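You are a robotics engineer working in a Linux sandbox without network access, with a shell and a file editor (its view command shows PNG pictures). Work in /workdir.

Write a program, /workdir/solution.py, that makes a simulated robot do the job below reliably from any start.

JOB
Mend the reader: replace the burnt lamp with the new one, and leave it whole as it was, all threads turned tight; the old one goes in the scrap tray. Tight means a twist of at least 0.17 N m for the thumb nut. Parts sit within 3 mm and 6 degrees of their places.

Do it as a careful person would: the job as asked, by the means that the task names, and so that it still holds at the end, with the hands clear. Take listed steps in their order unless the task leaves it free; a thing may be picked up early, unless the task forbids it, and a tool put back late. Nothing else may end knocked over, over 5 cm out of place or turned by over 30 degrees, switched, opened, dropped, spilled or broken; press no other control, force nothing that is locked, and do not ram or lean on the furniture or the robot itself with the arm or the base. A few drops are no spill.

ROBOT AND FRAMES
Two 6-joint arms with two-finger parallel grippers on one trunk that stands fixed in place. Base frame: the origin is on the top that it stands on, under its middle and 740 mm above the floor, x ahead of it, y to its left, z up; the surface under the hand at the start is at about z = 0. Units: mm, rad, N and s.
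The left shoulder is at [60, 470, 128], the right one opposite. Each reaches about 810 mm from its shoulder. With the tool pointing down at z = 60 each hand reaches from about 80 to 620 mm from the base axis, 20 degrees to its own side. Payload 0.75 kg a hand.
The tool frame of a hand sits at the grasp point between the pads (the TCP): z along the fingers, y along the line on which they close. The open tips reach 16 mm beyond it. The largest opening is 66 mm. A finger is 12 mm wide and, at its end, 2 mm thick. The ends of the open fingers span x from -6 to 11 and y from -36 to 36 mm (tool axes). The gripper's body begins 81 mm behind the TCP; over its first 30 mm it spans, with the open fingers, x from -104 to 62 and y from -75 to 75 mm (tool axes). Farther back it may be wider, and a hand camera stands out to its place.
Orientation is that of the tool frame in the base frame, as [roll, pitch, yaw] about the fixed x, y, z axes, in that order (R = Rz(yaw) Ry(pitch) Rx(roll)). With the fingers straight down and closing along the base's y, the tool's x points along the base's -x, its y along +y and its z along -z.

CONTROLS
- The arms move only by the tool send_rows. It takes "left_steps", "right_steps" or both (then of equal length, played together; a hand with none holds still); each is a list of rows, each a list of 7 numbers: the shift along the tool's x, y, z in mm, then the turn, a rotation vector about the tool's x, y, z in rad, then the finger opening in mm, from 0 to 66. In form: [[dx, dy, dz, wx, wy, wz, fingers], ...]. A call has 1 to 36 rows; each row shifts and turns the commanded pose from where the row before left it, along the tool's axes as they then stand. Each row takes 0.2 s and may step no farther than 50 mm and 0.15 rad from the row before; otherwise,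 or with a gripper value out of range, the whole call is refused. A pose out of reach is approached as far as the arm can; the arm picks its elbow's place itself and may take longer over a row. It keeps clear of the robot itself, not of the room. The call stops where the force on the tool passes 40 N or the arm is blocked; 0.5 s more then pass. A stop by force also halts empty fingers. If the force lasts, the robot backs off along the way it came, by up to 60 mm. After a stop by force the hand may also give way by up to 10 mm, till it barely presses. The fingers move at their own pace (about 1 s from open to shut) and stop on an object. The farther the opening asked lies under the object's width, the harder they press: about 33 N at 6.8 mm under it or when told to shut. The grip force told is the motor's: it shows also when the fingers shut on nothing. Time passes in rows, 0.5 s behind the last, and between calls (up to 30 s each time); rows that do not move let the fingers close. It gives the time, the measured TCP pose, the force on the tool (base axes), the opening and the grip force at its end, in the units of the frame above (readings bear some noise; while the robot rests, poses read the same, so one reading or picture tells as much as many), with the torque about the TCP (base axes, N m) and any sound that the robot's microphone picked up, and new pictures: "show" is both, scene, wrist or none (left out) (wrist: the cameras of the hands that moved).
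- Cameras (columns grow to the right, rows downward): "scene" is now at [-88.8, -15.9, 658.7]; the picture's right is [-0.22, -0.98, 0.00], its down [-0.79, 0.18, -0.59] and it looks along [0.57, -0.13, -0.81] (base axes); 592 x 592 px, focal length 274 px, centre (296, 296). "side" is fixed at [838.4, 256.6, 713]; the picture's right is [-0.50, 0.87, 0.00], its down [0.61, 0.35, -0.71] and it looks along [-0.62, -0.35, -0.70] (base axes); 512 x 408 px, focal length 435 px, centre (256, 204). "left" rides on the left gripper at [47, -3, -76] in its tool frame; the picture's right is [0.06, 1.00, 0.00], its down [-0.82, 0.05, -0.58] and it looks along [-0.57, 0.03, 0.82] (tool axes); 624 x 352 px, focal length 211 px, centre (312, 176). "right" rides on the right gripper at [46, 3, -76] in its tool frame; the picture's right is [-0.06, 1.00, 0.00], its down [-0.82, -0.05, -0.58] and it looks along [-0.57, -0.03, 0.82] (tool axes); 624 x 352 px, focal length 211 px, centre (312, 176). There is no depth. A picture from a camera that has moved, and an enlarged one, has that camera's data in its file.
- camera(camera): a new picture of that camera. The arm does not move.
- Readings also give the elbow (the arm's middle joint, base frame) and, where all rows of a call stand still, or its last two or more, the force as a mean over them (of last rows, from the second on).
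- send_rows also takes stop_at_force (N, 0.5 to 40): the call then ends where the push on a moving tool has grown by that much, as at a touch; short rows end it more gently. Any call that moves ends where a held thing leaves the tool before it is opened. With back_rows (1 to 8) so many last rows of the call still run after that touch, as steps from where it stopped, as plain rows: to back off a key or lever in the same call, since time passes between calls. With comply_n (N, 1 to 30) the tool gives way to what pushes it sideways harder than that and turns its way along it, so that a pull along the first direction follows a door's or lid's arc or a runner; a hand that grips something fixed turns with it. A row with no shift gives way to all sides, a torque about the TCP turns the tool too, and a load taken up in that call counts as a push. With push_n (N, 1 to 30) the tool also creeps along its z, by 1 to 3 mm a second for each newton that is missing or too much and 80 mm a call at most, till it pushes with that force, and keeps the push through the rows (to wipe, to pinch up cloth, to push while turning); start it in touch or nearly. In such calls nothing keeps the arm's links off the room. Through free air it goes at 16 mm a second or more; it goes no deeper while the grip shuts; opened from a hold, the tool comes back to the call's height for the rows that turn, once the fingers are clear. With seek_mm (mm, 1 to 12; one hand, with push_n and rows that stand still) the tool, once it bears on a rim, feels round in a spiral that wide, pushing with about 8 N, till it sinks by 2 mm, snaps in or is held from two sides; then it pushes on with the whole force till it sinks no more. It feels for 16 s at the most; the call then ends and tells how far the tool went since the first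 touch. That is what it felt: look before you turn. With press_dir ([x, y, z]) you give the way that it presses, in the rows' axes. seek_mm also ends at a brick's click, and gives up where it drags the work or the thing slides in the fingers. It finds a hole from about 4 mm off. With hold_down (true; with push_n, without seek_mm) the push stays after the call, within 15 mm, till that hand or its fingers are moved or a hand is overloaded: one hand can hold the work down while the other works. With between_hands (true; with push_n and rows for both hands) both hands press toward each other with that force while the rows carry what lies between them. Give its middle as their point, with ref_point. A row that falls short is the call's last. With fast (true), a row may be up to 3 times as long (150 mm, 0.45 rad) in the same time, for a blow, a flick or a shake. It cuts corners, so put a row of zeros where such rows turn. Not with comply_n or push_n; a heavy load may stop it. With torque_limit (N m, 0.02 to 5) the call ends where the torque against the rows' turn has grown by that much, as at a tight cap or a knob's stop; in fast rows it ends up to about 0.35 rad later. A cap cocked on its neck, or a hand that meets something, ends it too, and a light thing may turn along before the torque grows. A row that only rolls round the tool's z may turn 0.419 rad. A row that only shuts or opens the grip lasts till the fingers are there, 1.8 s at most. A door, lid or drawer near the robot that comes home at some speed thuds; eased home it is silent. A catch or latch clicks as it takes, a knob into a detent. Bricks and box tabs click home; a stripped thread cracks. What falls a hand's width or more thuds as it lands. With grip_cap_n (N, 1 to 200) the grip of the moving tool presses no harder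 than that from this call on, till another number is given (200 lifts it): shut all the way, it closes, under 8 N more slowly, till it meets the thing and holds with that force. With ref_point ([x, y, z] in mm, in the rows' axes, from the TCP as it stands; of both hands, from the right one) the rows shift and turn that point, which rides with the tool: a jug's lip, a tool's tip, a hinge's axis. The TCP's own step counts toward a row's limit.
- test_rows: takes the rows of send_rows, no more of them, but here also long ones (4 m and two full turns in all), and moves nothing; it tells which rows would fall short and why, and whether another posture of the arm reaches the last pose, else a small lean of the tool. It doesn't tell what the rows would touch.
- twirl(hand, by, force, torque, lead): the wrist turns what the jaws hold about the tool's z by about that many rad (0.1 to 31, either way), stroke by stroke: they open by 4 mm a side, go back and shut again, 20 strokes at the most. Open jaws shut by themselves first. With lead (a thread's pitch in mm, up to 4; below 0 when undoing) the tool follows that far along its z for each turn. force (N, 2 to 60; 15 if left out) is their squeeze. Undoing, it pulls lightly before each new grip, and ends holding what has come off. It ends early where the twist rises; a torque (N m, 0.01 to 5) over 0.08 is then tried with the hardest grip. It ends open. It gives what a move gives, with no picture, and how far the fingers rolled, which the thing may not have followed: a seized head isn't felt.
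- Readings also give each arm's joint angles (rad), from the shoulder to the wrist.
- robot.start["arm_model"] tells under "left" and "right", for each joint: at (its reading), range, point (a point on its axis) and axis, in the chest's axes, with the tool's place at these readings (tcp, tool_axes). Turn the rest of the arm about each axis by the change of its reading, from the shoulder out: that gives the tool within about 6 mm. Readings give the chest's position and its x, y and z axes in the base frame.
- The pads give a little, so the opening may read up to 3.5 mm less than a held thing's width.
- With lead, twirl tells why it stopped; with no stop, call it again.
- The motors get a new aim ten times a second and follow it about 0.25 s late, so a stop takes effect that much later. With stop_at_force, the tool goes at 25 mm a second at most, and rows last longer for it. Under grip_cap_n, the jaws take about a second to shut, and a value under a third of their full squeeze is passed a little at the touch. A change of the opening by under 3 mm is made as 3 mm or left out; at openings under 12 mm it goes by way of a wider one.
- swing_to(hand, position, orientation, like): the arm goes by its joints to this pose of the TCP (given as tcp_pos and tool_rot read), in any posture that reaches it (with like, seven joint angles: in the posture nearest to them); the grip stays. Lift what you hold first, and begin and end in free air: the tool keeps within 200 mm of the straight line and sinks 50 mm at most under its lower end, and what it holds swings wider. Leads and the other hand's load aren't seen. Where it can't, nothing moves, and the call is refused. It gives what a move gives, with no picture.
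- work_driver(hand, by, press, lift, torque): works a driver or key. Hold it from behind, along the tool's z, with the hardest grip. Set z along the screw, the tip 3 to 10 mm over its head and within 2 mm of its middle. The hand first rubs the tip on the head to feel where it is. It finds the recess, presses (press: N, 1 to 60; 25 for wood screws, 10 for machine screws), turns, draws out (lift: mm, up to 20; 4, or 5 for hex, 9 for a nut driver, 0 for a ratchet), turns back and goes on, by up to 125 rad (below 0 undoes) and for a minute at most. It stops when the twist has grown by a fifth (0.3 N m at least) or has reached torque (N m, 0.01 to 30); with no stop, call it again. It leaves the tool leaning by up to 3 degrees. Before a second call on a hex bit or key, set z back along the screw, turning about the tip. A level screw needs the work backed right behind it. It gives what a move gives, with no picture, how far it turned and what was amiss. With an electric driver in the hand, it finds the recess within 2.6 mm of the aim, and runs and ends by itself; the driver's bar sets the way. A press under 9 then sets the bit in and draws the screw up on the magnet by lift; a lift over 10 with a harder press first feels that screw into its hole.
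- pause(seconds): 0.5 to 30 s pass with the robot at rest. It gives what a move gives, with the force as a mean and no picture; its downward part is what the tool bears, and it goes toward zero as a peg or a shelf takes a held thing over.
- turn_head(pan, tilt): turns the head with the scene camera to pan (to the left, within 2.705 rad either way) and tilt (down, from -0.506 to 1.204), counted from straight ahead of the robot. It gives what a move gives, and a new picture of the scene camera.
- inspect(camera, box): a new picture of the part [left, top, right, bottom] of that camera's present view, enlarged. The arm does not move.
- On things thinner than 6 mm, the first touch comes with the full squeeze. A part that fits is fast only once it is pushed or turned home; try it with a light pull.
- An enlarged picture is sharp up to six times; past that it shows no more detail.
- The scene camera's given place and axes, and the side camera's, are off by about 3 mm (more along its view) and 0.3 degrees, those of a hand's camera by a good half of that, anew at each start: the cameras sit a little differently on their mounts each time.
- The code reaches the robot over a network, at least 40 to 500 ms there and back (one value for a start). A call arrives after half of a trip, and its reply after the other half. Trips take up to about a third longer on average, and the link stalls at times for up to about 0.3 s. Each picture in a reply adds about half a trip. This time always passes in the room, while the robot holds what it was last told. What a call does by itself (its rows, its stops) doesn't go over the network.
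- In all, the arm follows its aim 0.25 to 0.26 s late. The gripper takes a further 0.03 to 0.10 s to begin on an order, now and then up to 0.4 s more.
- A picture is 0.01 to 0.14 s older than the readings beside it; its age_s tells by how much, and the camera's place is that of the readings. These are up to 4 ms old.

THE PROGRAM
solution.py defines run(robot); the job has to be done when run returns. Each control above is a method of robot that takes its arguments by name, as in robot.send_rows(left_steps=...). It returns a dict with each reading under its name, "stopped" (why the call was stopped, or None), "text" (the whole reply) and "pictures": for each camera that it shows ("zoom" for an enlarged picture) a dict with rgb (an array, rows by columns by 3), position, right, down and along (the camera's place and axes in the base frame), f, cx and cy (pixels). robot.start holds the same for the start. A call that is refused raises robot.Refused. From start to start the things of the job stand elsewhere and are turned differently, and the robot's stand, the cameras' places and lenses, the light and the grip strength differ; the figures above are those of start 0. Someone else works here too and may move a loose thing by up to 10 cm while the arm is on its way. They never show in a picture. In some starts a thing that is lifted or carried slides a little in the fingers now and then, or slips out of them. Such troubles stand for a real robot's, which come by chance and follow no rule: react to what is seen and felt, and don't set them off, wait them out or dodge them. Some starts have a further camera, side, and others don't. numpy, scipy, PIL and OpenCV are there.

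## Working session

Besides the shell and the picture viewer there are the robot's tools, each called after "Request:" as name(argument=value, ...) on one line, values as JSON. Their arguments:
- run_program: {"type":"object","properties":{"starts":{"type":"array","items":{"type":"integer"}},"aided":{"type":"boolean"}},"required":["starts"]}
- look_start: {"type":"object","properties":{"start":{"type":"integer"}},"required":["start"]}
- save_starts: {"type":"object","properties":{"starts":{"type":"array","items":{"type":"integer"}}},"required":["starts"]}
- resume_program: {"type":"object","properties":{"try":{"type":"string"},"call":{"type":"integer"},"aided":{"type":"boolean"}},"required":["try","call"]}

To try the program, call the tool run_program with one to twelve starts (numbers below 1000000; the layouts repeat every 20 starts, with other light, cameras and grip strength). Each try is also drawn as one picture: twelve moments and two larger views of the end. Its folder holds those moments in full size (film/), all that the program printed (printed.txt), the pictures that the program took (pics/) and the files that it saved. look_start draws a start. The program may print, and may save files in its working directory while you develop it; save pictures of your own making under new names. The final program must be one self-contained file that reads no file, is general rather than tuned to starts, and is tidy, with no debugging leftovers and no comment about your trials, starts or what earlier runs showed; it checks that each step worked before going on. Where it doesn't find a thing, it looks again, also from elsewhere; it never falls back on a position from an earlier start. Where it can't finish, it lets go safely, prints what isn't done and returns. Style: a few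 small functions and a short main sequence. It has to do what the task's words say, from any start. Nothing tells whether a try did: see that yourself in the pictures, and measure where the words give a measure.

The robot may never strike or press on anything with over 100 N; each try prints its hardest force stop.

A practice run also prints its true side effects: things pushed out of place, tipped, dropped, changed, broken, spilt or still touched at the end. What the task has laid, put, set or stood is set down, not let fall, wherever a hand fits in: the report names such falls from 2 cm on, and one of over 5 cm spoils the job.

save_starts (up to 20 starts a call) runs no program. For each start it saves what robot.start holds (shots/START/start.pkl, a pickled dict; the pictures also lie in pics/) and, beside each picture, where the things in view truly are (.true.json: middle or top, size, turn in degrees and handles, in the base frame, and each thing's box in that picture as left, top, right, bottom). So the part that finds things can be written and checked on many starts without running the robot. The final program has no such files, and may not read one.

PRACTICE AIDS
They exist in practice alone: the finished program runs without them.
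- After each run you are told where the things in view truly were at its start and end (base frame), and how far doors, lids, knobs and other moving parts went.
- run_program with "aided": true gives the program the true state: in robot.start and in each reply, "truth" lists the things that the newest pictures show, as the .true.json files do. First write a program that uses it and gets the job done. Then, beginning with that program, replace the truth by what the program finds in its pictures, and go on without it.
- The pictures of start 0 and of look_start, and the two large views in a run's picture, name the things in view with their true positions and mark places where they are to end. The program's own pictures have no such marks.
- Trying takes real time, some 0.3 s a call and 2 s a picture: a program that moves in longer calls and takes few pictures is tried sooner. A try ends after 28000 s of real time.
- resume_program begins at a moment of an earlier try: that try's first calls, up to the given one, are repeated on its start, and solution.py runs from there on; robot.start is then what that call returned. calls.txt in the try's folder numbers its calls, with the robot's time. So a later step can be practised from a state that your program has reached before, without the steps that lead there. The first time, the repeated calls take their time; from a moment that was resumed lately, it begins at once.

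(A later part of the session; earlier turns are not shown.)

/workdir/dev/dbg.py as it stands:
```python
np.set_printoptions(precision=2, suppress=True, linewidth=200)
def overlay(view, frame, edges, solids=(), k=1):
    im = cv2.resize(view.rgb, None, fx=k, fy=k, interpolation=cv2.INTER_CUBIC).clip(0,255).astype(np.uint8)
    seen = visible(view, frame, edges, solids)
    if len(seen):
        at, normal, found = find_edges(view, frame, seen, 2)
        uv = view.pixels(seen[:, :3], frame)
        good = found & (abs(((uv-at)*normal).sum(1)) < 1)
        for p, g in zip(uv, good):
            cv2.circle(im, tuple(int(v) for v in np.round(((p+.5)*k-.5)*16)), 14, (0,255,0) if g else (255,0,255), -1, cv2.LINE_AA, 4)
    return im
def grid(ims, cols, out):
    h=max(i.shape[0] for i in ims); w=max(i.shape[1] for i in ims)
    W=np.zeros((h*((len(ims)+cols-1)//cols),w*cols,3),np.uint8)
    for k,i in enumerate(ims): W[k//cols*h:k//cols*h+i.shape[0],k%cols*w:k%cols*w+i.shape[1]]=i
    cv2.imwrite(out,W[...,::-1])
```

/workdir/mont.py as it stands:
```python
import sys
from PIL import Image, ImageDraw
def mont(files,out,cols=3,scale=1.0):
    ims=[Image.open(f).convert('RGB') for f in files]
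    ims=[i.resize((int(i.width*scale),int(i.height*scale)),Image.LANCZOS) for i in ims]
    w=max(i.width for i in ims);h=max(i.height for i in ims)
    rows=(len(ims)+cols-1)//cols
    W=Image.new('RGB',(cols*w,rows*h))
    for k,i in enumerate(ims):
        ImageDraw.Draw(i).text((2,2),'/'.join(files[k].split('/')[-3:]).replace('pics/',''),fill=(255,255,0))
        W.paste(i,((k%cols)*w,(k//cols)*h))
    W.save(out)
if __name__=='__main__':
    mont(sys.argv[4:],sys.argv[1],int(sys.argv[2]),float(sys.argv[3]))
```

```bash
cd /workdir; grep "^\[66[0-9]\]" runs/033_start37/trace.txt | cut -c1-215; echo; grep "^\[69[3-8]\]" runs/033_start33/trace.txt | cut -c1-215; grep "fit share" runs/033_start27/log.txt | sed -n '/^\[359\]/,$p' | head -8;  grep "fit share" runs/033_start34/log.txt | head -4; R=runs/033_start27; python3 mont.py /tmp/m.png 3 0.8 $R/fit_0359.jpg $R/fit_0366.jpg $R/fit_0370.jpg $(ls runs/033_start34/fit_*.jpg | sed -n '3,4p') runs/033_start33/film/$(ls runs/033_start33/film | tail -1)
```

```text
[660] t=1321.7 left rows 15 tool [280.8 143.1 105.7] yaw 112.6 tilt [-0.1 -0. ] q [ 0.967  0.181  1.76  -0.016  1.204  2.876] aim-q [ 0.4  6.9  2.9  1.7  4.6 24.3] F [2.1, -1.6, 2.6] tw -0.13 w 44.2 0.1 stic [ 4.8 1
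[661] t=1323.4 left rows 5 tool [279.5 141.9 107.7] yaw 112.3 tilt [0.  0.2] q [ 0.97   0.178  1.756 -0.012  1.208  2.872] aim-q [-1.5  0.9 -2.  -2.4  2.9  4.2] F [1.2, -2.6, -0.7] tw 0.11 w 44.2 0.3 stic [ 4.8 11. 
[662] t=1324.9 left rows 2 tool [280.6 142.4 107.7] yaw 112.2 tilt [-0.2  0.1] q [ 0.969  0.178  1.756 -0.017  1.207  2.871] aim-q [-0.6  0.3 -1.   3.8  2.3  4.7] F [-0.6, 2.3, 0.0] tw 0.01 w 23.1 32.5 stic [ 4.6 10
[663] t=1326.5 left rows 4 tool [280.7 142.5 107.7] yaw 112.2 tilt [-0.2  0.1] q [ 0.969  0.178  1.756 -0.017  1.207  2.871] aim-q [ 0.4 12.1 10.2 -0.1 -6.1  0.5] F [0.6, -1.8, 7.4] tw 0.16 w 23.1 32.9 stic [ 4.6 10
[664] t=1333.1 left rows 29 tool [280.9 142.8 106.8] yaw 142.3 tilt [-0.1 -0.1] q [ 0.968  0.181  1.756 -0.016  1.208 -2.89 ] aim-q [  1.7   9.5  10.6  -1.   -7.1 -10.1] F [-0.7, 0.0, 8.3] tw 0.32 w 23.1 32.4 stic [
[665] t=1334.7 left rows 2 tool [281.7 142.2 105.6] yaw 141.3 tilt [-0.3  0.2] q [ 0.968  0.182  1.758 -0.018  1.199 -2.906] aim-q [1.9 8.4 7.9 0.4 2.  6.4] F [0.5, -0.9, 2.8] tw 0.13 w 44.1 0.1 stic [ 4.6 10.9  8.3
[666] t=1338.4 left rows 15 tool [243.5 121.4 103.9] yaw 108.5 tilt [2.4 0.8] q [1.054 0.185 1.761 0.032 1.207 2.874] aim-q [-84.8   5.3   5.2 -49.1  -5.8  26.3] F [-13.3, -6.7, 3.2] tw -0.12 w 41.9 0.1 stic [ 4.6 1
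[667] t=1340.5 left rows 7 tool [242.8 123.5 104.6] yaw 104.9 tilt [2.6 0.3] q [1.053 0.184 1.76  0.031 1.219 2.811] aim-q [-84.9  -3.9  -6.1 -45.5  -8.8  -7.2] F [-15.6, -4.3, 0.6] tw 0.24 w 41.7 0.1 stic [ 4.6 10.
[668] t=1341.8 left rows 2 tool [234.8 121.5 105.3] yaw 104.5 tilt [3.6 0.2] q [1.066 0.182 1.76  0.046 1.229 2.812] aim-q [-97.9  -2.3  -6.4 -60.4 -19.   -8.2] F [-20.3, -5.0, 4.6] tw 0.34 w 58.1 0.0 stic [ 4.6 10.
[669] t=1343.0 right rows 2 tool [ 299.8 -391.1  241.9] yaw 18.5 tilt [-0.1 -0.3] q [ 0.311 -0.344  1.88   0.042  1.603  0.033] aim-q [ 4.7  2.1  3.1 -3.5 -2.7  5. ] F [0.6, -1.3, -0.6] tw -0.03 w 65.8 0.1 stic [ 4.

[693] t=1429.8 left rows 5 tool [238.3 278.9  65.1] yaw -89.5 tilt [  0.4 -14.2] q [ 0.917  0.003  2.171 -0.191  1.208 -0.56 ] aim-q [ 1.   1.6 -4.2 -2.6 -3.1 -0.7] F [-2.6, 4.1, -1.4] tw -0.05 w 23.8 33.2 stic [4.5
[694] t=1432.2 left rows 8 tool [239.6 276.3  36.2] yaw -89.7 tilt [  0.1 -13.9] q [ 0.919  0.069  2.206 -0.2    1.101 -0.542] aim-q [-1.   3.5  3.6 -3.1 -4.5  1.4] F [-3.3, 5.0, 1.7] tw -0.08 w 23.8 33.2 stic [4.3 
[695] t=1434.1 left rows 5 tool [240.7 275.6  35.5] yaw -89.9 tilt [ -0.2 -13.7] q [ 0.919  0.071  2.206 -0.203  1.094 -0.542] aim-q [-5.5 13.5 12.2 -4.1 -2.5  6.8] F [-6.0, 6.0, 11.9] tw -0.35 w 23.8 33.0 stic [ 4.
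[696] t=1436.1 left rows 6 tool [241.2 275.4  35.1] yaw -90.1 tilt [ -0.3 -13.6] q [ 0.918  0.072  2.206 -0.203  1.091 -0.547] aim-q [-4.2 18.2 14.9 -5.4 -7.6 13.5] F [-5.2, 8.0, 16.9] tw -0.56 w 23.8 33.1 stic [ 4.
[697] t=1438.3 left rows 7 tool [242.3 274.7  33.9] yaw -90.3 tilt [ -0.8 -13. ] q [ 0.917  0.07   2.212 -0.206  1.073 -0.546] aim-q [ 0.9 26.  11.1 -3.1  2.8 14.6] F [-2.9, 6.8, 17.3] tw -0.62 w 23.8 32.6 stic [ 4.
[698] t=1440.5 left rows 7 tool [242.3 274.5  33.6] yaw -90.2 tilt [ -0.7 -13. ] q [ 0.916  0.07   2.212 -0.204  1.071 -0.546] aim-q [ 5.7 30.8 13.7 -1.2 -3.9 16.4] F [-3.3, 9.4, 19.3] tw -0.64 w 23.8 33.3 stic [ 4.
[359]   fit share 0.09 score 0.05 [ 190.2 -160.2    6.2] yaw 0.2 tilt [-0.  0.] pic 359
[366]    fit share 0.26 score 0.47 [327.7 -24.5  -0. ] yaw 0.0 tilt [0.1 0. ] pic 366
[370]    fit share 0.11 score 0.30 [362.9 167.5   0.1] yaw -0.0 tilt [-0.  0.] pic 370
[376]    fit share 0.07 score 0.42 [295.5  51.1  91.1] yaw 0.0 tilt [-0.  -0.2] pic 376
[383]    fit share 0.14 score 0.27 [356.5 139.5   0. ] yaw 0.0 tilt [-0.1 -0.1] pic 383
[389]    fit share 0.06 score 0.41 [ 128.4 -209.2   -0.6] yaw -0.0 tilt [ 0. -0.] pic 389
[395]    fit share 0.10 score 0.25 [208.7  43.6   0.6] yaw -0.0 tilt [ 0.1 -0.1] pic 395
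[401]    fit share 0.15 score 0.36 [ 251.1 -188.     0.6] yaw 0.0 tilt [0. 0.] pic 401
[5]  fit share 1.00 score 0.93 [566.8 104.6   0.5] yaw 0.2 tilt [-0.1 -0.4] pic 5
[9]  fit share 0.58 score 0.73 [-0.  -3.3 -3.7] yaw -0.0 tilt [-0. -0.] pic 9
[12]  fit share 1.00 score 0.93 [566.7 104.7   0.5] yaw 0.2 tilt [-0.1 -0.4] pic 12
[16]  fit share 0.58 score 0.73 [ 0.  -3.3 -3.7] yaw -0.0 tilt [-0.  0.] pic 16
```

View /tmp/m.png

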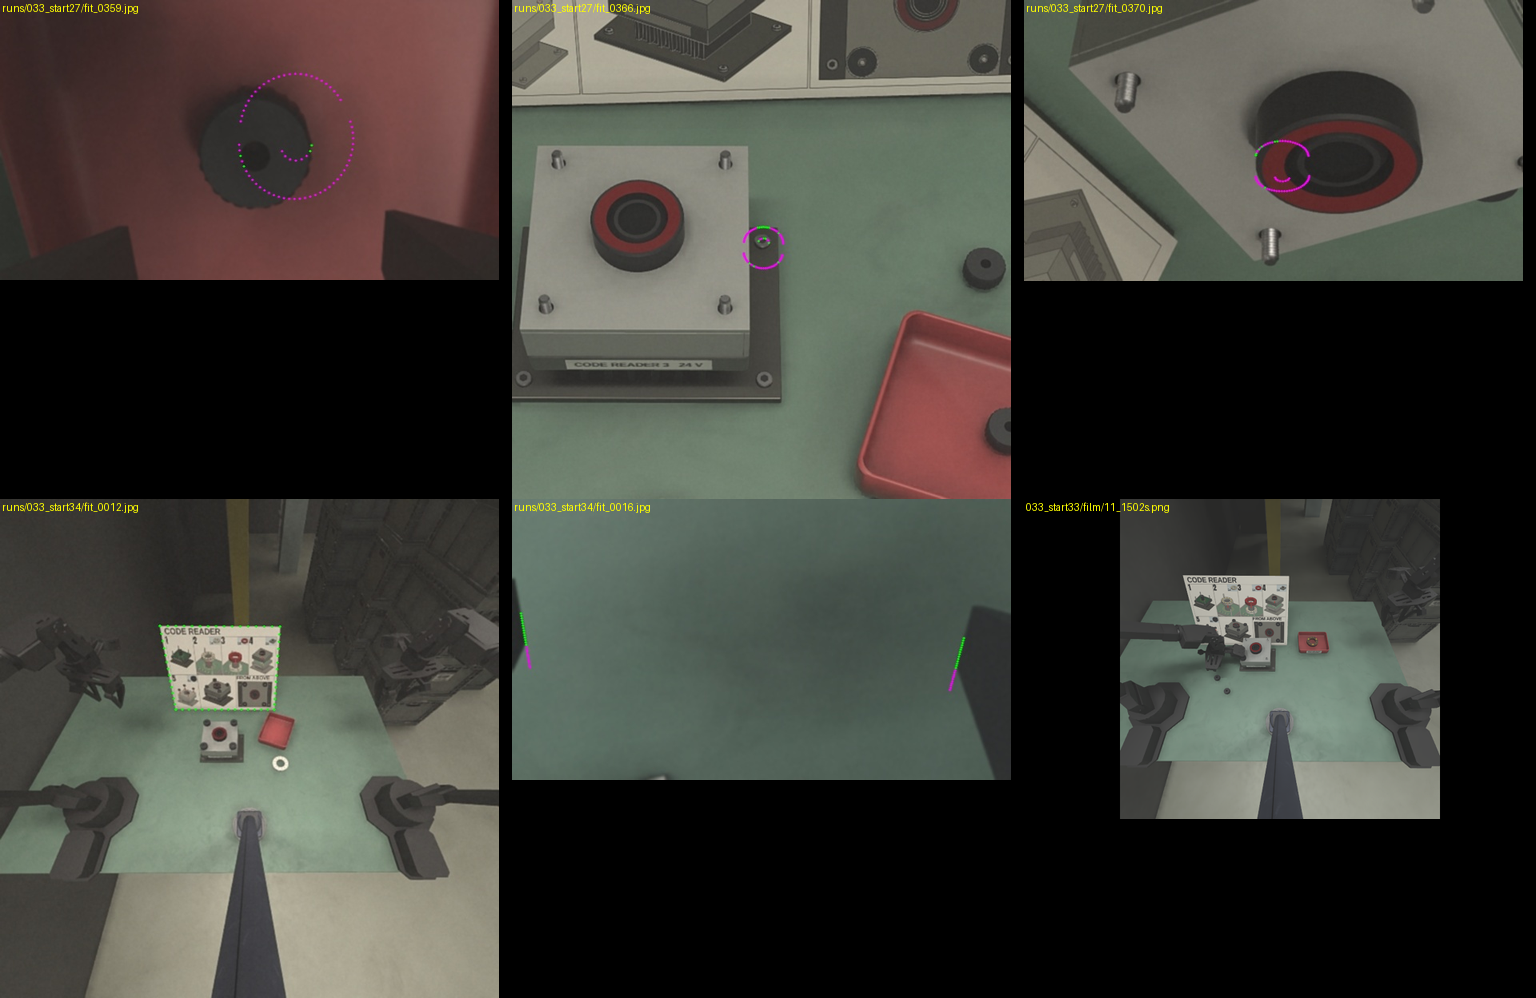

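```bash
cd /workdir; grep "^\[\(79[0-9]\|88[5-9]\|89[0-2]\)\]" runs/032_start4/trace.txt | sed -e 's/ q \[[^]]*\]//' -e 's/stic.*//' | cut -c1-190; grep -v "fit share" runs/033_start22/log.txt | grep -m1 -B14 -A1 '!!' | cut -c1-200; grep "new lamp" runs/033_start32/log.txt | cut -c1-220
```

```text
[790] t=1598.3 left rows 4 tool [277.9  99.5 106.9] yaw 103.1 tilt [ 0.1 -0.3] aim-q [ 0.  13.5  8.5  0.  -5.4  0. ] F [0.8, -2.0, 7.9] tw -0.03 w 23.3 33.2 
[791] t=1604.6 left rows 29 tool [278.2  97.8 106.2] yaw -92.7 tilt [0.  0.1] aim-q [ 0. -0. -0.  0.  0.  0.] F [-2.8, 4.6, 0.5] tw -0.33 w 23.3 33.0 
[792] t=1606.3 left rows 2 tool [277.6  98.4 106.5] yaw -91.9 tilt [ 0.1 -0.2] aim-q [ -1.   -0.1   1.    1.3  -5.7 -15.2] F [-2.5, 5.3, -1.2] tw -0.09 w 44.4 0.1 
[793] t=1608.0 left rows 4 tool [278.3  96.4 106.5] yaw -3.7 tilt [0.  0.4] aim-q [-0.4 -0.   1.2 -3.6  4.1 -4.2] F [2.6, -4.2, 2.0] tw -0.11 w 44.4 0.0 
[794] t=1609.8 left rows 5 tool [278.5  98.  106.2] yaw -2.6 tilt [-0.1  0.1] aim-q [ -1.3  -2.2  -1.    0.4   5.8 -19.3] F [2.2, -1.8, 0.7] tw -0.11 w 44.4 0.0 
[795] t=1611.7 left rows 5 tool [279.   97.5 108. ] yaw -2.4 tilt [-0.1  0.2] aim-q [  0.1  -2.    4.9  -1.8   0.6 -19. ] F [3.5, -6.4, 3.4] tw 0.05 w 44.4 0.1 
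[796] t=1613.6 left rows 5 tool [277.7  99.7 108.1] yaw -2.4 tilt [ 0.  -0.1] aim-q [ -0.1   3.2  -2.8  -1.   -1.7 -19.2] F [0.3, -1.2, -0.4] tw 0.04 w 44.4 0.2 
[797] t=1615.5 left rows 5 tool [278.2  99.1 105.1] yaw -3.1 tilt [ 0.1 -0.3] aim-q [ 0.2 -4.8 -1.2 -1.   0.5 -6.7] F [2.8, -3.6, 0.0] tw -0.05 w 44.4 0.0 
[798] t=1617.2 left rows 2 tool [278.5  98.6 105. ] yaw -3.1 tilt [-0.1 -0.1] aim-q [-0.5 -2.3 -2.7  1.   5.9 -5.9] F [5.0, -7.5, 1.5] tw -0.03 w 23.3 33.0 
[799] t=1618.2 left rows 1 tool [278.4  98.6 105.1] yaw -4.6 tilt [ 0.  -0.1] aim-q [  0.1  -2.2  -2.6  -0.8   5.5 -28.8] F [-0.2, -2.7, 0.5] tw 0.42 w 23.3 33.3 
[885] t=1814.8 left rows 29 tool [372.4   5.4 109.8] yaw -101.1 tilt [0.1 0.1] aim-q [ 0. -0.  0.  0.  0.  0.] F [7.4, -8.1, 3.6] tw -0.44 w 23.3 32.8 
[886] t=1816.5 left rows 2 tool [372.2   5.4 106.4] yaw -100.3 tilt [0.1 0. ] aim-q [ -0.7   0.9 -13.1   1.1  10.5 -14.5] F [8.0, -12.0, 2.4] tw -0.09 w 44.2 0.0 
[887] t=1818.4 left rows 5 tool [372.6   5.3 110.9] yaw -0.1 tilt [0.  0.1] aim-q [ -0.3   0.7   2.5   0.3  -1.7 -11.1] F [3.7, -5.5, 3.1] tw -0.1 w 44.2 0.0 
[888] t=1820.3 left rows 5 tool [372.9   5.6 106.2] yaw 0.9 tilt [ 0.2 -0.3] aim-q [ -0.2  -3.2   1.5   0.4  -2.  -18.2] F [3.1, -2.2, 0.8] tw -0.09 w 44.2 0.1 
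[889] t=1822.2 left rows 5 tool [372.    5.9 104.5] yaw 1.0 tilt [ 0.5 -0.4] aim-q [  0.1  -3.4  -3.7  -3.2  -1.6 -18.7] F [-2.7, 5.6, -3.1] tw 0.05 w 44.2 0.0 
[890] t=1824.1 left rows 5 tool [372.3   5.6 107.8] yaw 0.8 tilt [ 0.2 -0.3] aim-q [ -0.4  -3.7   7.7  -1.2  -9.  -14.8] F [-6.4, 10.7, -4.0] tw -0.02 w 44.2 0.1 
[891] t=1826.0 left rows 5 tool [373.2   4.6 105.1] yaw 0.8 tilt [0. 0.] aim-q [ -0.1  -0.5  -7.2  -1.2   9.8 -13.8] F [6.5, -9.2, 1.8] tw 0.01 w 44.2 0.1 
[892] t=1827.6 left rows 2 tool [372.9   5.2 105. ] yaw 0.8 tilt [ 0.2 -0.1] aim-q [ 0.1 -0.5 -5.1 -1.   3.5 -9.5] F [2.5, -4.6, 0.6] tw -0.01 w 23.8 33.3 
[452]  go right [ 373.7 -145.8   76.1] yaw 23.0 tilt [0.4 0.4] None calls 1 miss [0.7 0.5 0.3] [ 0.1 -0.1 -0. ] t=892.5
[453]  look burnt lamp [ 375.8 -145.     3.6] yaw -66.9 tilt [0. 0.] TRUE [378.0, -150.0, 10.0] yaw -158.0 tilt 0 est-true [-2.2  5.  -0.4]
[453] STATE 8 t 892.5
[453] ===== 8 put in the new lamp
[453] > fetch _ new lamp [277.    3.7  58. ] yaw 0.2 tilt [0. 0.] 0.52 
[453]  > pick _ left new lamp [277.    3.7  58. ] yaw 0.2 tilt [0. 0.] 0.52 
[455]   go right [ 373.  -146.3  240. ] yaw 23.0 tilt [0.5 0.4] None calls 1 miss [ 0.6 -0.  -3.6] [-0.6  0.6 -0.1] t=896.5
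[456]   go right [ 300.  -390.1  240. ] yaw 18.4 tilt [-0. -0.] None calls 1 miss [ 0.5 -0.9 -2.3] [-0.   0.3  0. ] t=899.7
[457]   go left [320.5  78.  240.7] yaw 173.2 tilt [14.1 -1.7] None calls 1 miss [-1.2  0.8  3. ] [ 0.1 -0.2 -0.1] t=907.4
[458]   go left [362.2  24.5  78.7] yaw 173.2 tilt [14.1 -1.7] None calls 1 miss [-1.1 -0.2  2.4] [ 0.1 -0.  -0.2] t=910.2
[459]   look new lamp [372.2  11.4   1.1] yaw -6.4 tilt [0. 0.] TRUE [373.0, 7.0, 6.0] yaw 53.0 tilt 0 est-true [-0.8  4.4  1.1]
[460]   go left [361.6  26.8  88.7] yaw 173.3 tilt [14.1 -1.5] None calls 1 miss [-0.3 -0.1  3. ] [-0.5 -0.3  0. ] t=912.2
[461]   go left [362.1  27.4  88.7] yaw 173.6 tilt [14.1 -1.6] None calls 1 miss [ 0.9 -0.2  1.2] [-0.4 -0.4  0.1] t=913.8
[462]   go left [363.4  25.7  80.7] yaw 173.6 tilt [14.1 -1.6] None calls 1 miss [ 0.5 -0.4  0.4] [-0.3 -0.2 -0. ] t=915.4
[462]    !! go Failed('the left arm does not reach [375.  11.  37.]')
[462]   !! pick Failed('the left arm does not reach [375.  11.  37.]')
[62] > seek _ new lamp [333.3 100.   -0. ] yaw -0.0 tilt [0. 0.] 
[62]  > seek_from_above _ new lamp 
[454] ===== 8 put in the new lamp
[454] > fetch _ new lamp [333.3 100.   58. ] yaw -0.0 tilt [0. 0.] 0.52 
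[454]  > pick _ left new lamp [333.3 100.   58. ] yaw -0.0 tilt [0. 0.] 0.52 
[460]   look new lamp [327.  238.9   0.8] yaw -5.4 tilt [0. 0.] TRUE [324.0, 239.0, 6.0] yaw 145.0 tilt 0 est-true [ 3.  -0.1  0.8]
[462]   look new lamp [327.  239.3   0.7] yaw -5.5 tilt [0. 0.] TRUE [324.0, 239.0, 6.0] yaw 145.0 tilt 0 est-true [3.  0.3 0.7]
[474]  load new lamp 0.7037037037037037 held [-0.1   0.46 21.23] change [ 0.62 -0.61  0.79] [ 0.    0.02 -0.  ] TRUE [328.0, 100.0, 125.0] yaw -23.0 tilt 0 est-true [ 4.8 -0.9  0.9]
[501]  look new lamp [333.  100.5  58.3] yaw -172.8 tilt [0. 0.] TRUE [330.0, 100.0, 64.0] yaw -23.0 tilt 0 est-true [3.  0.5 0.3]
```

```bash
cd /workdir && cat build.sh && wc -l src/* dev/*.py && cat src/p1_geom.py src/p2_vision.py
```

```text
#!/bin/bash
# usage: build.sh [dev files...]
cd /workdir; cat src/p*.py > solution.py
if [ $# -gt 0 ]; then cat dev/dbg.py dev/hooks.py "$@" >> solution.py; fi
python3 -m py_compile solution.py
   88 src/p1_geom.py
  151 src/p2_vision.py
  139 src/p3_things.py
  301 src/p4_arm.py
  307 src/p5_bench.py
  146 src/p6_job.py
   16 dev/dbg.py
   11 dev/ed.py
  131 dev/hooks.py
   17 dev/plot.py
    2 dev/r.py
   12 dev/s1.py
   21 dev/t1.py
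   20 dev/t2.py
   32 dev/t3.py
 1394 total
"""Mends the reader: nuts, cover and diffuser come off, the lamp is changed, and all goes back on.

The things are found by fitting their outlines to pictures. Each arm first looks at the reader from
several sides to learn how its true pose differs from its readings. Units: mm, rad, N.
"""
import itertools

import cv2
import numpy as np
from scipy.optimize import least_squares
from scipy.spatial.transform import Rotation


class Failed(Exception):
    """A step that went wrong."""


# ---------------------------------------------------------------- poses

UP = np.array([0.0, 0.0, 1.0])
BASE = np.eye(4)
inv = np.linalg.inv


def pose(position=(0, 0, 0), turn=(0, 0, 0)):
    """A 4 x 4 pose from a position and a rotation vector or matrix."""
    result = np.eye(4)
    result[:3, :3] = turn if np.ndim(turn) == 2 else Rotation.from_rotvec(turn).as_matrix()
    result[:3, 3] = position
    return result


def upright(position=(0, 0, 0), yaw=0.0):
    return pose(position, yaw * UP)


def hand_at(position, yaw=0.0, lean=0.0):
    """The pose of a tool that points down, or leans about the line on which it closes."""
    return upright(position, yaw) @ pose(turn=(0, np.pi + lean, 0))


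def six(frame):
    """Position and rotation vector of a pose."""
    return np.r_[frame[:3, 3], Rotation.from_matrix(frame[:3, :3]).as_rotvec()]


def nudged(frame, step):
    """The pose shifted and turned along its own axes."""
    return frame @ pose(step[:3], step[3:])


def raised(frame, height):
    return pose(height * UP) @ frame


def gap(a, b):
    """The shift and turn, in base axes, that take pose b to pose a."""
    return np.r_[a[:3, 3] - b[:3, 3], Rotation.from_matrix(a[:3, :3] @ b[:3, :3].T).as_rotvec()]


def carry(frame, points):
    return np.asarray(points, float) @ frame[:3, :3].T + frame[:3, 3]


def yaw_of(frame):
    return np.arctan2(-frame[0, 1], frame[1, 1])


def wrapped(angle, period=2 * np.pi):
    return (angle + period / 2) % period - period / 2


def norm(vectors):
    return np.linalg.norm(vectors, axis=-1)


def lattice(xs, ys, zs):
    return np.stack(np.meshgrid(xs, ys, zs, indexing="ij"), -1).reshape(-1, 3).astype(float)


def either_way(span, step):
    """Even steps from -span to span."""
    return np.arange(-(span // step), span // step + 1) * step


def slopes(function, at, step=1e-5):
    base = function(at)
    return np.array([function(at + step * axis) - base for axis in np.eye(len(at))]).T / step


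# ---------------------------------------------------------------- fitting outlines to pictures
# An outline is a table of edge points: place, outward normal, tangent, outward change of colour, and the
# side it shows on (1: towards the camera, -1: away from it, 0: all round).

PLACE, OUT, TANGENT, CHANGE, SIDE = slice(0, 3), slice(3, 6), slice(6, 9), slice(9, 12), 12
LIGHTER = np.array([1, 1, 1]) / 3
REDDER = np.array([1.0, -1.0, 0.0])
GREENER = np.array([-1.0, 1.5, -0.5])
ANY = np.zeros(3)


def rim(radius, z, change, side=0, count=48):
    """The outline of a level circle."""
    angle = np.arange(count) * 2 * np.pi / count
    out = np.c_[np.cos(angle), np.sin(angle), np.zeros(count)]
    return np.c_[z * UP + radius * out, out, np.cross(UP, out), np.tile([*change, side], (count, 1))]


def line(start, end, out, change, side=0, count=24):
    """The outline of a straight edge."""
    tangent = np.subtract(end, start) / norm(np.subtract(end, start))
    return np.c_[np.linspace(start, end, count), np.tile([*out, *tangent, *change, side], (count, 1))]


def oblong(half, z, change, side=0, count=24):
    """The outline of a level rectangle, less its corners."""
    outs = np.array([[1, 0, 0], [0, 1, 0], [-1, 0, 0], [0, -1, 0]])
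    return np.vstack([line(*((out + end * np.cross(UP, out)) * [*half, 0] + z * UP for end in (-0.88, 0.88)),
                           out, change, side, count) for out in outs])


def placed(frame, edges):
    """The outline carried into another frame."""
    turn = frame[:3, :3].T
    return np.c_[carry(frame, edges[:, PLACE]), edges[:, OUT] @ turn, edges[:, TANGENT] @ turn, edges[:, CHANGE.start:]]


class View:
    """A picture with its camera, shrunk to a focal length of `f` at most; `hidden` tells which rays from the
    camera the fingers block."""

    def __init__(self, picture, hidden=None, f=np.inf):
        scale = min(1, f / picture["f"])
        rgb = cv2.resize(picture["rgb"].astype(np.float32), None, fx=scale, fy=scale, interpolation=cv2.INTER_AREA)
        self.rgb, self.size = cv2.GaussianBlur(rgb, (0, 0), 0.7), np.array(rgb.shape[1::-1])
        self.f, self.centre = scale * picture["f"], scale * np.array([picture["cx"], picture["cy"]]) - 0.5
        axes = Rotation.from_matrix(np.c_[picture["right"], picture["down"], picture["along"]])
        self.given = self.camera = pose(picture["position"], axes.as_matrix())
        self.hidden = hidden

    def pixels(self, points, frame=BASE):
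        rays = carry(inv(self.camera) @ frame, points)
        return self.f * rays[..., :2] / np.maximum(rays[..., 2:], 1e-3) + self.centre

    def shows(self, pixels):
        inside = ((pixels > 2) & (pixels < self.size - 3)).all(-1)
        if self.hidden is None:
            return inside
        return inside & ~self.hidden(np.insert((pixels - self.centre) / self.f, 2, 1.0, axis=-1))

    def colours(self, pixels):
        return cv2.remap(self.rgb, pixels.astype(np.float32), None, cv2.INTER_LINEAR, borderMode=cv2.BORDER_REPLICATE)

    def box_round(self, points):
        """The part of the picture that holds the points, for an enlargement."""
        at = self.pixels(points)
        span = self.size * np.clip(((np.ptp(at, axis=0) + 24) / self.size).max(), 1 / 6, 1)
        corner = np.clip((at.min(0) + at.max(0) - span) / 2, 0, self.size - span)
        return [int(edge) for edge in (*corner, *(corner + span))]


def strength(step, edges):
    """How well steps of colour (sample, edge point, rgb) match what each edge point expects."""
    either = np.hypot(step @ LIGHTER, 2 * step @ GREENER)
    return np.where(edges[:, CHANGE].any(-1), (step * edges[:, CHANGE]).sum(-1), either)


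def on_show(view, points, edges):
    """Which edge points, at these places, lie on the side where they show."""
    sight = view.camera[:3, 3] - points
    return (edges[:, SIDE] == 0) | ((sight * edges[:, OUT]).sum(-1) * edges[:, SIDE] > 0.02 * norm(sight))


def find(view, edges, spots, turns, blur):
    """Tries an outline at all spots and turns, to within `blur` mm. Gives the best pose and its score, up to 1."""
    best, best_score = BASE, -1.0
    for turn, some in itertools.product(turns, np.array_split(spots, len(spots) // 4000 + 1)):
        turned = placed(turn, edges)
        points = some[:, None] + turned[:, PLACE]
        inner, outer = (view.pixels(points + way * blur * turned[:, OUT]) for way in (-1, 1))
        facing = on_show(view, points, turned)
        counted = facing & view.shows(outer) & view.shows(inner)
        match = np.tanh(strength(view.colours(outer) - view.colours(inner), edges) / 20)
        scores = (match * counted).sum(1) / np.maximum(counted.sum(1), 0.6 * facing.sum(1) + 1)
        if scores.max() > best_score:
            best, best_score = pose(some[scores.argmax()]) @ turn, scores.max()
    return best, best_score


def visible(view, frame, edges, solids):
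    """The edge points that the camera sees; solids are upright cylinders (x, y, radius, top)."""
    there = placed(frame, edges)
    keep = on_show(view, there[:, PLACE], there) & view.shows(view.pixels(there[:, PLACE]))
    points = edges[:, PLACE]
    sight = carry(inv(frame), view.camera[:3, 3]) - points
    for x, y, radius, top in solids:
        reach = (top - points[:, 2]) / sight[:, 2]
        nearest = (([x, y] - points[:, :2]) * sight[:, :2]).sum(1) / norm(sight[:, :2]) ** 2
        passes = points[:, :2] + np.clip(nearest, 0, reach)[:, None] * sight[:, :2]
        own = abs(norm(points[:, :2] - [x, y]) - radius) < 0.5
        keep &= (reach < 0.005) | own | (norm(passes - [x, y]) > radius + 0.7)
    return edges[keep]


def find_edges(view, frame, edges, reach):
    """Looks up to `reach` pixels across each edge point: found places, normals, and which were found."""
    at = view.pixels(edges[:, PLACE], frame)
    along, outward = (view.pixels(edges[:, PLACE] + 0.1 * edges[:, way], frame) - at for way in (TANGENT, OUT))
    normal = np.c_[along[:, 1], -along[:, 0]] / norm(along)[:, None]
    normal *= np.sign((outward * normal).sum(1))[:, None]
    offsets = np.arange(-reach - 1, reach + 1.1, 0.5)
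    colours = view.colours(at + offsets[:, None, None] * normal)
    power = strength(colours[2:] - colours[:-2], edges)
    best = np.argmax(power[1:-1], axis=0) + 1
    a, b, c = (power[best + k, np.arange(len(best))] for k in (-1, 0, 1))
    offset = offsets[best + 1] + np.clip(0.25 * (a - c) / np.minimum(a - 2 * b + c, -1e-6), -1, 1)
    return at + offset[:, None] * normal, normal, (b >= a) & (b >= c) & (b > 2)


def fit_outline(view, guess, edges, solids, spread, reaches=(6, 4, 3, 2, 2)):
    """Fits a thing's pose to the picture; `spread` is the covariance of the guess along its own axes.
    Gives the pose, the information that the picture holds on it, and the share of edge points that match."""
    step, prior = np.zeros(6), inv(spread)
    for reach in reaches:
        seen = visible(view, nudged(guess, step), edges, solids)
        if len(seen) < 15:
            return guess, np.zeros((6, 6)), 0.0
        at, normal, found = find_edges(view, nudged(guess, step), seen, reach)

        def misses(s):
            return ((view.pixels(seen[:, PLACE], nudged(guess, s)) - at) * normal).sum(1)

        slope = slopes(misses, step)
        for _ in range(5):
            miss = misses(step)
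            weight = found / (1 + (miss * 5 / reach) ** 2)
            information = slope.T @ (weight[:, None] * slope)
            step = step - np.linalg.solve(information + prior, slope.T @ (weight * miss) + prior @ step)
    return nudged(guess, step), information, np.mean(found & (abs(miss) < 1))
```

```bash
cd /workdir && cat src/p3_things.py
```

```text
# ---------------------------------------------------------------- the things of the job

STUDS = np.array([(-47, 47, 0), (47, -47, 0), (47, 47, 0), (-47, -47, 0)])
BOARD, COVER_TOP, STUD_TOP, READER_TOP = 58, 88, 100, 104
RING_HEIGHT, TRAY_FLOOR = 12, 4


class Thing:
    """A box with rounded corners whose pose is that of its foot. `width` and `grip` tell where the fingers
    take it, and it is sought in steps of `grain`. Its outline is the same again after a turn by `period`."""

    def __init__(self, name, height, radius=0, half=(0, 0), edges=(), solids=(), width=0, grip=19, grain=3,
                 period=0, entry=0, diodes=0, sag=0, lean=0, level=0, hollow=False, at=None):
        self.name, self.height, self.radius, self.half = name, height, radius, np.array(half)
        self.edges, self.solids, self.period = np.vstack(edges) if len(edges) else None, solids, period
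        self.width, self.grip, self.grain, self.lean, self.hollow = width, grip, grain, lean, hollow
        self.entry, self.diodes, self.sag, self.level = entry, diodes, sag, level
        self.pose, self.lost_at = at, None

    @property
    def position(self):
        return self.pose[:3, 3]

    @property
    def extent(self):
        return norm(self.half) + self.radius

    def lost(self, how):
        """Counts it as lost from its pose, and gives the failure to raise."""
        self.pose, self.lost_at = None, self.pose
        return Failed(f"the {self.name} {how}")

    def aside(self, points):
        """How far points lie outside its walls."""
        local = carry(inv(self.pose), points)
        over = abs(local[..., :2] - [self.lean, 0] * local[..., 2:]) - self.half
        return norm(np.maximum(over, 0)) + np.minimum(over.max(-1), 0) - self.radius

    def distance(self, points):
        aside = self.aside(points)
        return np.maximum(abs(aside) if self.hollow else aside, points[..., 2] - self.position[2] - self.height)

    def underside(self):
        """Points round its foot, in its own frame."""
        out = rim(1, 0, ANY, count=16)[:, OUT]
        return out * self.radius + np.clip(3 * out, -1, 1) * [*self.half, 0]

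    def search(self, view, spots, yaws=None):
        """The likeliest pose in the view at which it stands on one of the spots."""
        turn = self.grain / self.extent
        yaws = np.arange(0, self.period + 1e-6, turn) if yaws is None else yaws
        few = self.edges[::len(self.edges) // 64 + 1]
        guess = find(view, few, spots, [upright(yaw=yaw) for yaw in yaws], self.grain)[0]
        steps = either_way(3, 1) / 3
        turns = [upright(yaw=yaw_of(guess) + step * turn) for step in (steps if self.period else [0])]
        return find(view, self.edges, guess[:3, 3] + self.grain * lattice(steps, steps, [0]), turns, self.grain / 2)[0]

    def fit(self, view, guess, rise=4.0, posts=()):
        """Its pose as it stands upright about at the guess, within `rise` mm of that height; None if it does not."""
        spread = np.diag([5, 5, rise, 0.02, 0.02, 0.1 if self.period else 1e-4]) ** 2
        tops = [(carry(inv(guess), post.position + post.height * UP), post.radius) for post in posts]
        solids = [*self.solids, *((x, y, radius, top) for (x, y, top), radius in tops)]
        seen, _, share = fit_outline(view, guess, self.edges, solids, spread)
        if share > 0.55:
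            return upright(seen[:3, 3], yaw_of(seen) + (self.diode_turn(view, seen, solids) if self.diodes else 0))

    def diode_turn(self, view, frame, solids):
        """The least turn of a lamp's frame that puts its yellow diodes where they belong."""
        ring = visible(view, frame, rim(22, self.height, ANY, count=240), solids)
        blue = view.colours(view.pixels(ring[None, :, PLACE], frame))[0, :, 2]
        wave = (blue.mean() - blue) @ np.exp(1j * self.diodes * np.arctan2(ring[:, 1], ring[:, 0]))
        return np.angle(wave) / self.diodes


def new_nut(number):
    change = LIGHTER + GREENER
    edges = [rim(12.2, 14.3, change, -1, 64), rim(12.2, 4.7, change, 1, 64), rim(3.27, 15, LIGHTER, -1, 16)]
    return Thing(f"thumb nut {number}", 15, 12.3, edges=edges, width=24, grip=19.5, grain=2.5, entry=9,
                 level=COVER_TOP + 3)


def new_cover():
    edges = [rim(23, 46, -REDDER), rim(16.33, 46, REDDER, count=36), rim(24, 46, LIGHTER, -1), oblong((60, 60), 30, ANY)]
    return Thing("cover", 46, half=(60, 60), edges=edges, solids=[(0, 0, 24, 46)], width=48, grip=49.5, grain=5,
                 period=np.pi / 2, entry=20, sag=0.012, level=BOARD)


def new_reader():
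    """The reader's body, with the outline that it has when it is closed."""
    edges = [placed(pose(BOARD * UP), new_cover().edges)]
    nut = np.vstack([rim(12.23, 14.7, LIGHTER, -1, 40), rim(3.27, 15, LIGHTER, -1, 12)])
    edges += [placed(pose(stud + COVER_TOP * UP), nut) for stud in STUDS]
    solids = [(0, 0, 24, READER_TOP)] + [(x, y, 12.3, COVER_TOP + 15) for x, y, _ in STUDS]
    return Thing("reader", BOARD, half=(61, 61), edges=edges, solids=solids, grain=5, period=np.pi / 2)


def reader_posts(frame):
    """The lens barrel and the studs."""
    return [Thing("lens", READER_TOP, 14, at=frame)] + [Thing("stud", STUD_TOP, 3, at=frame @ pose(stud)) for stud in STUDS]


def new_ring(name, change, level, diodes=0):
    """A lamp or the diffuser; `change` is how the colour changes from it to its surroundings."""
    edges = [rim(27.95, RING_HEIGHT, change, count=64), rim(15.5, RING_HEIGHT, -change, count=36)]
    return Thing(name, RING_HEIGHT, 28, edges=edges, width=55, grip=20, entry=40, diodes=diodes, level=level)


def new_tray():
    edges = [oblong((69.5, 54.5), 29.5, -REDDER, -1, 14), oblong((67.5, 52.5), 1, -REDDER, 1, 14)]
    return Thing("scrap tray", 30, half=(70, 55), edges=edges, grain=7, period=np.pi, hollow=True)


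def new_leaflet():
    """The leaflet with the room behind it."""
    lean = np.tan(np.radians(30))
    up = np.array([lean, 0, 1]) / np.hypot(lean, 1)
    low, high = (np.array([[-100 + lean * z, y, z] for y in (-210, 210)]) for z in (3, 265))
    edges = [line(*low, -up, -LIGHTER, count=16), line(*high, up, -LIGHTER, count=16),
             line(low[0], high[0], (0, -1, 0), -LIGHTER, count=14), line(low[1], high[1], (0, 1, 0), -LIGHTER, count=14)]
    return Thing("leaflet", 265, half=(100, 215), edges=edges, grain=12, period=2 * np.pi, lean=lean)


def robot_body(arms):
    """The robot's own fixed parts, as things to keep clear of."""
    parts = [Thing("mast", 700, 26, at=pose((-5, 0, 0))), Thing("mast foot", 75, 50, at=BASE)]
    for arm in arms:
        foot = pose((*arm.shoulder[:2], 0))
        parts += [Thing("shoulder", 200, 70, at=foot), Thing("arm foot", 40, 108, at=foot)]
    return parts


def gripper_points(opening):
    """Points on the underside of a gripper, in its tool frame."""
    fingers = [(x * (1 + back / 32), side * (opening / 2 + y * (2 + 0.55 * back)), 16 - back)
               for back in range(0, 91, 10) for x in (-7, 0, 9) for y in (0, 1) for side in (-1, 1)]
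    return np.vstack([fingers, lattice((-30, 0, 30), either_way(75, 15), (-81,)),
                      lattice(range(-104, -30, 15), (-30, 0, 30), (-81,)), lattice((25, 48, 70), (-25, 0, 25), (-62, -100))])
```

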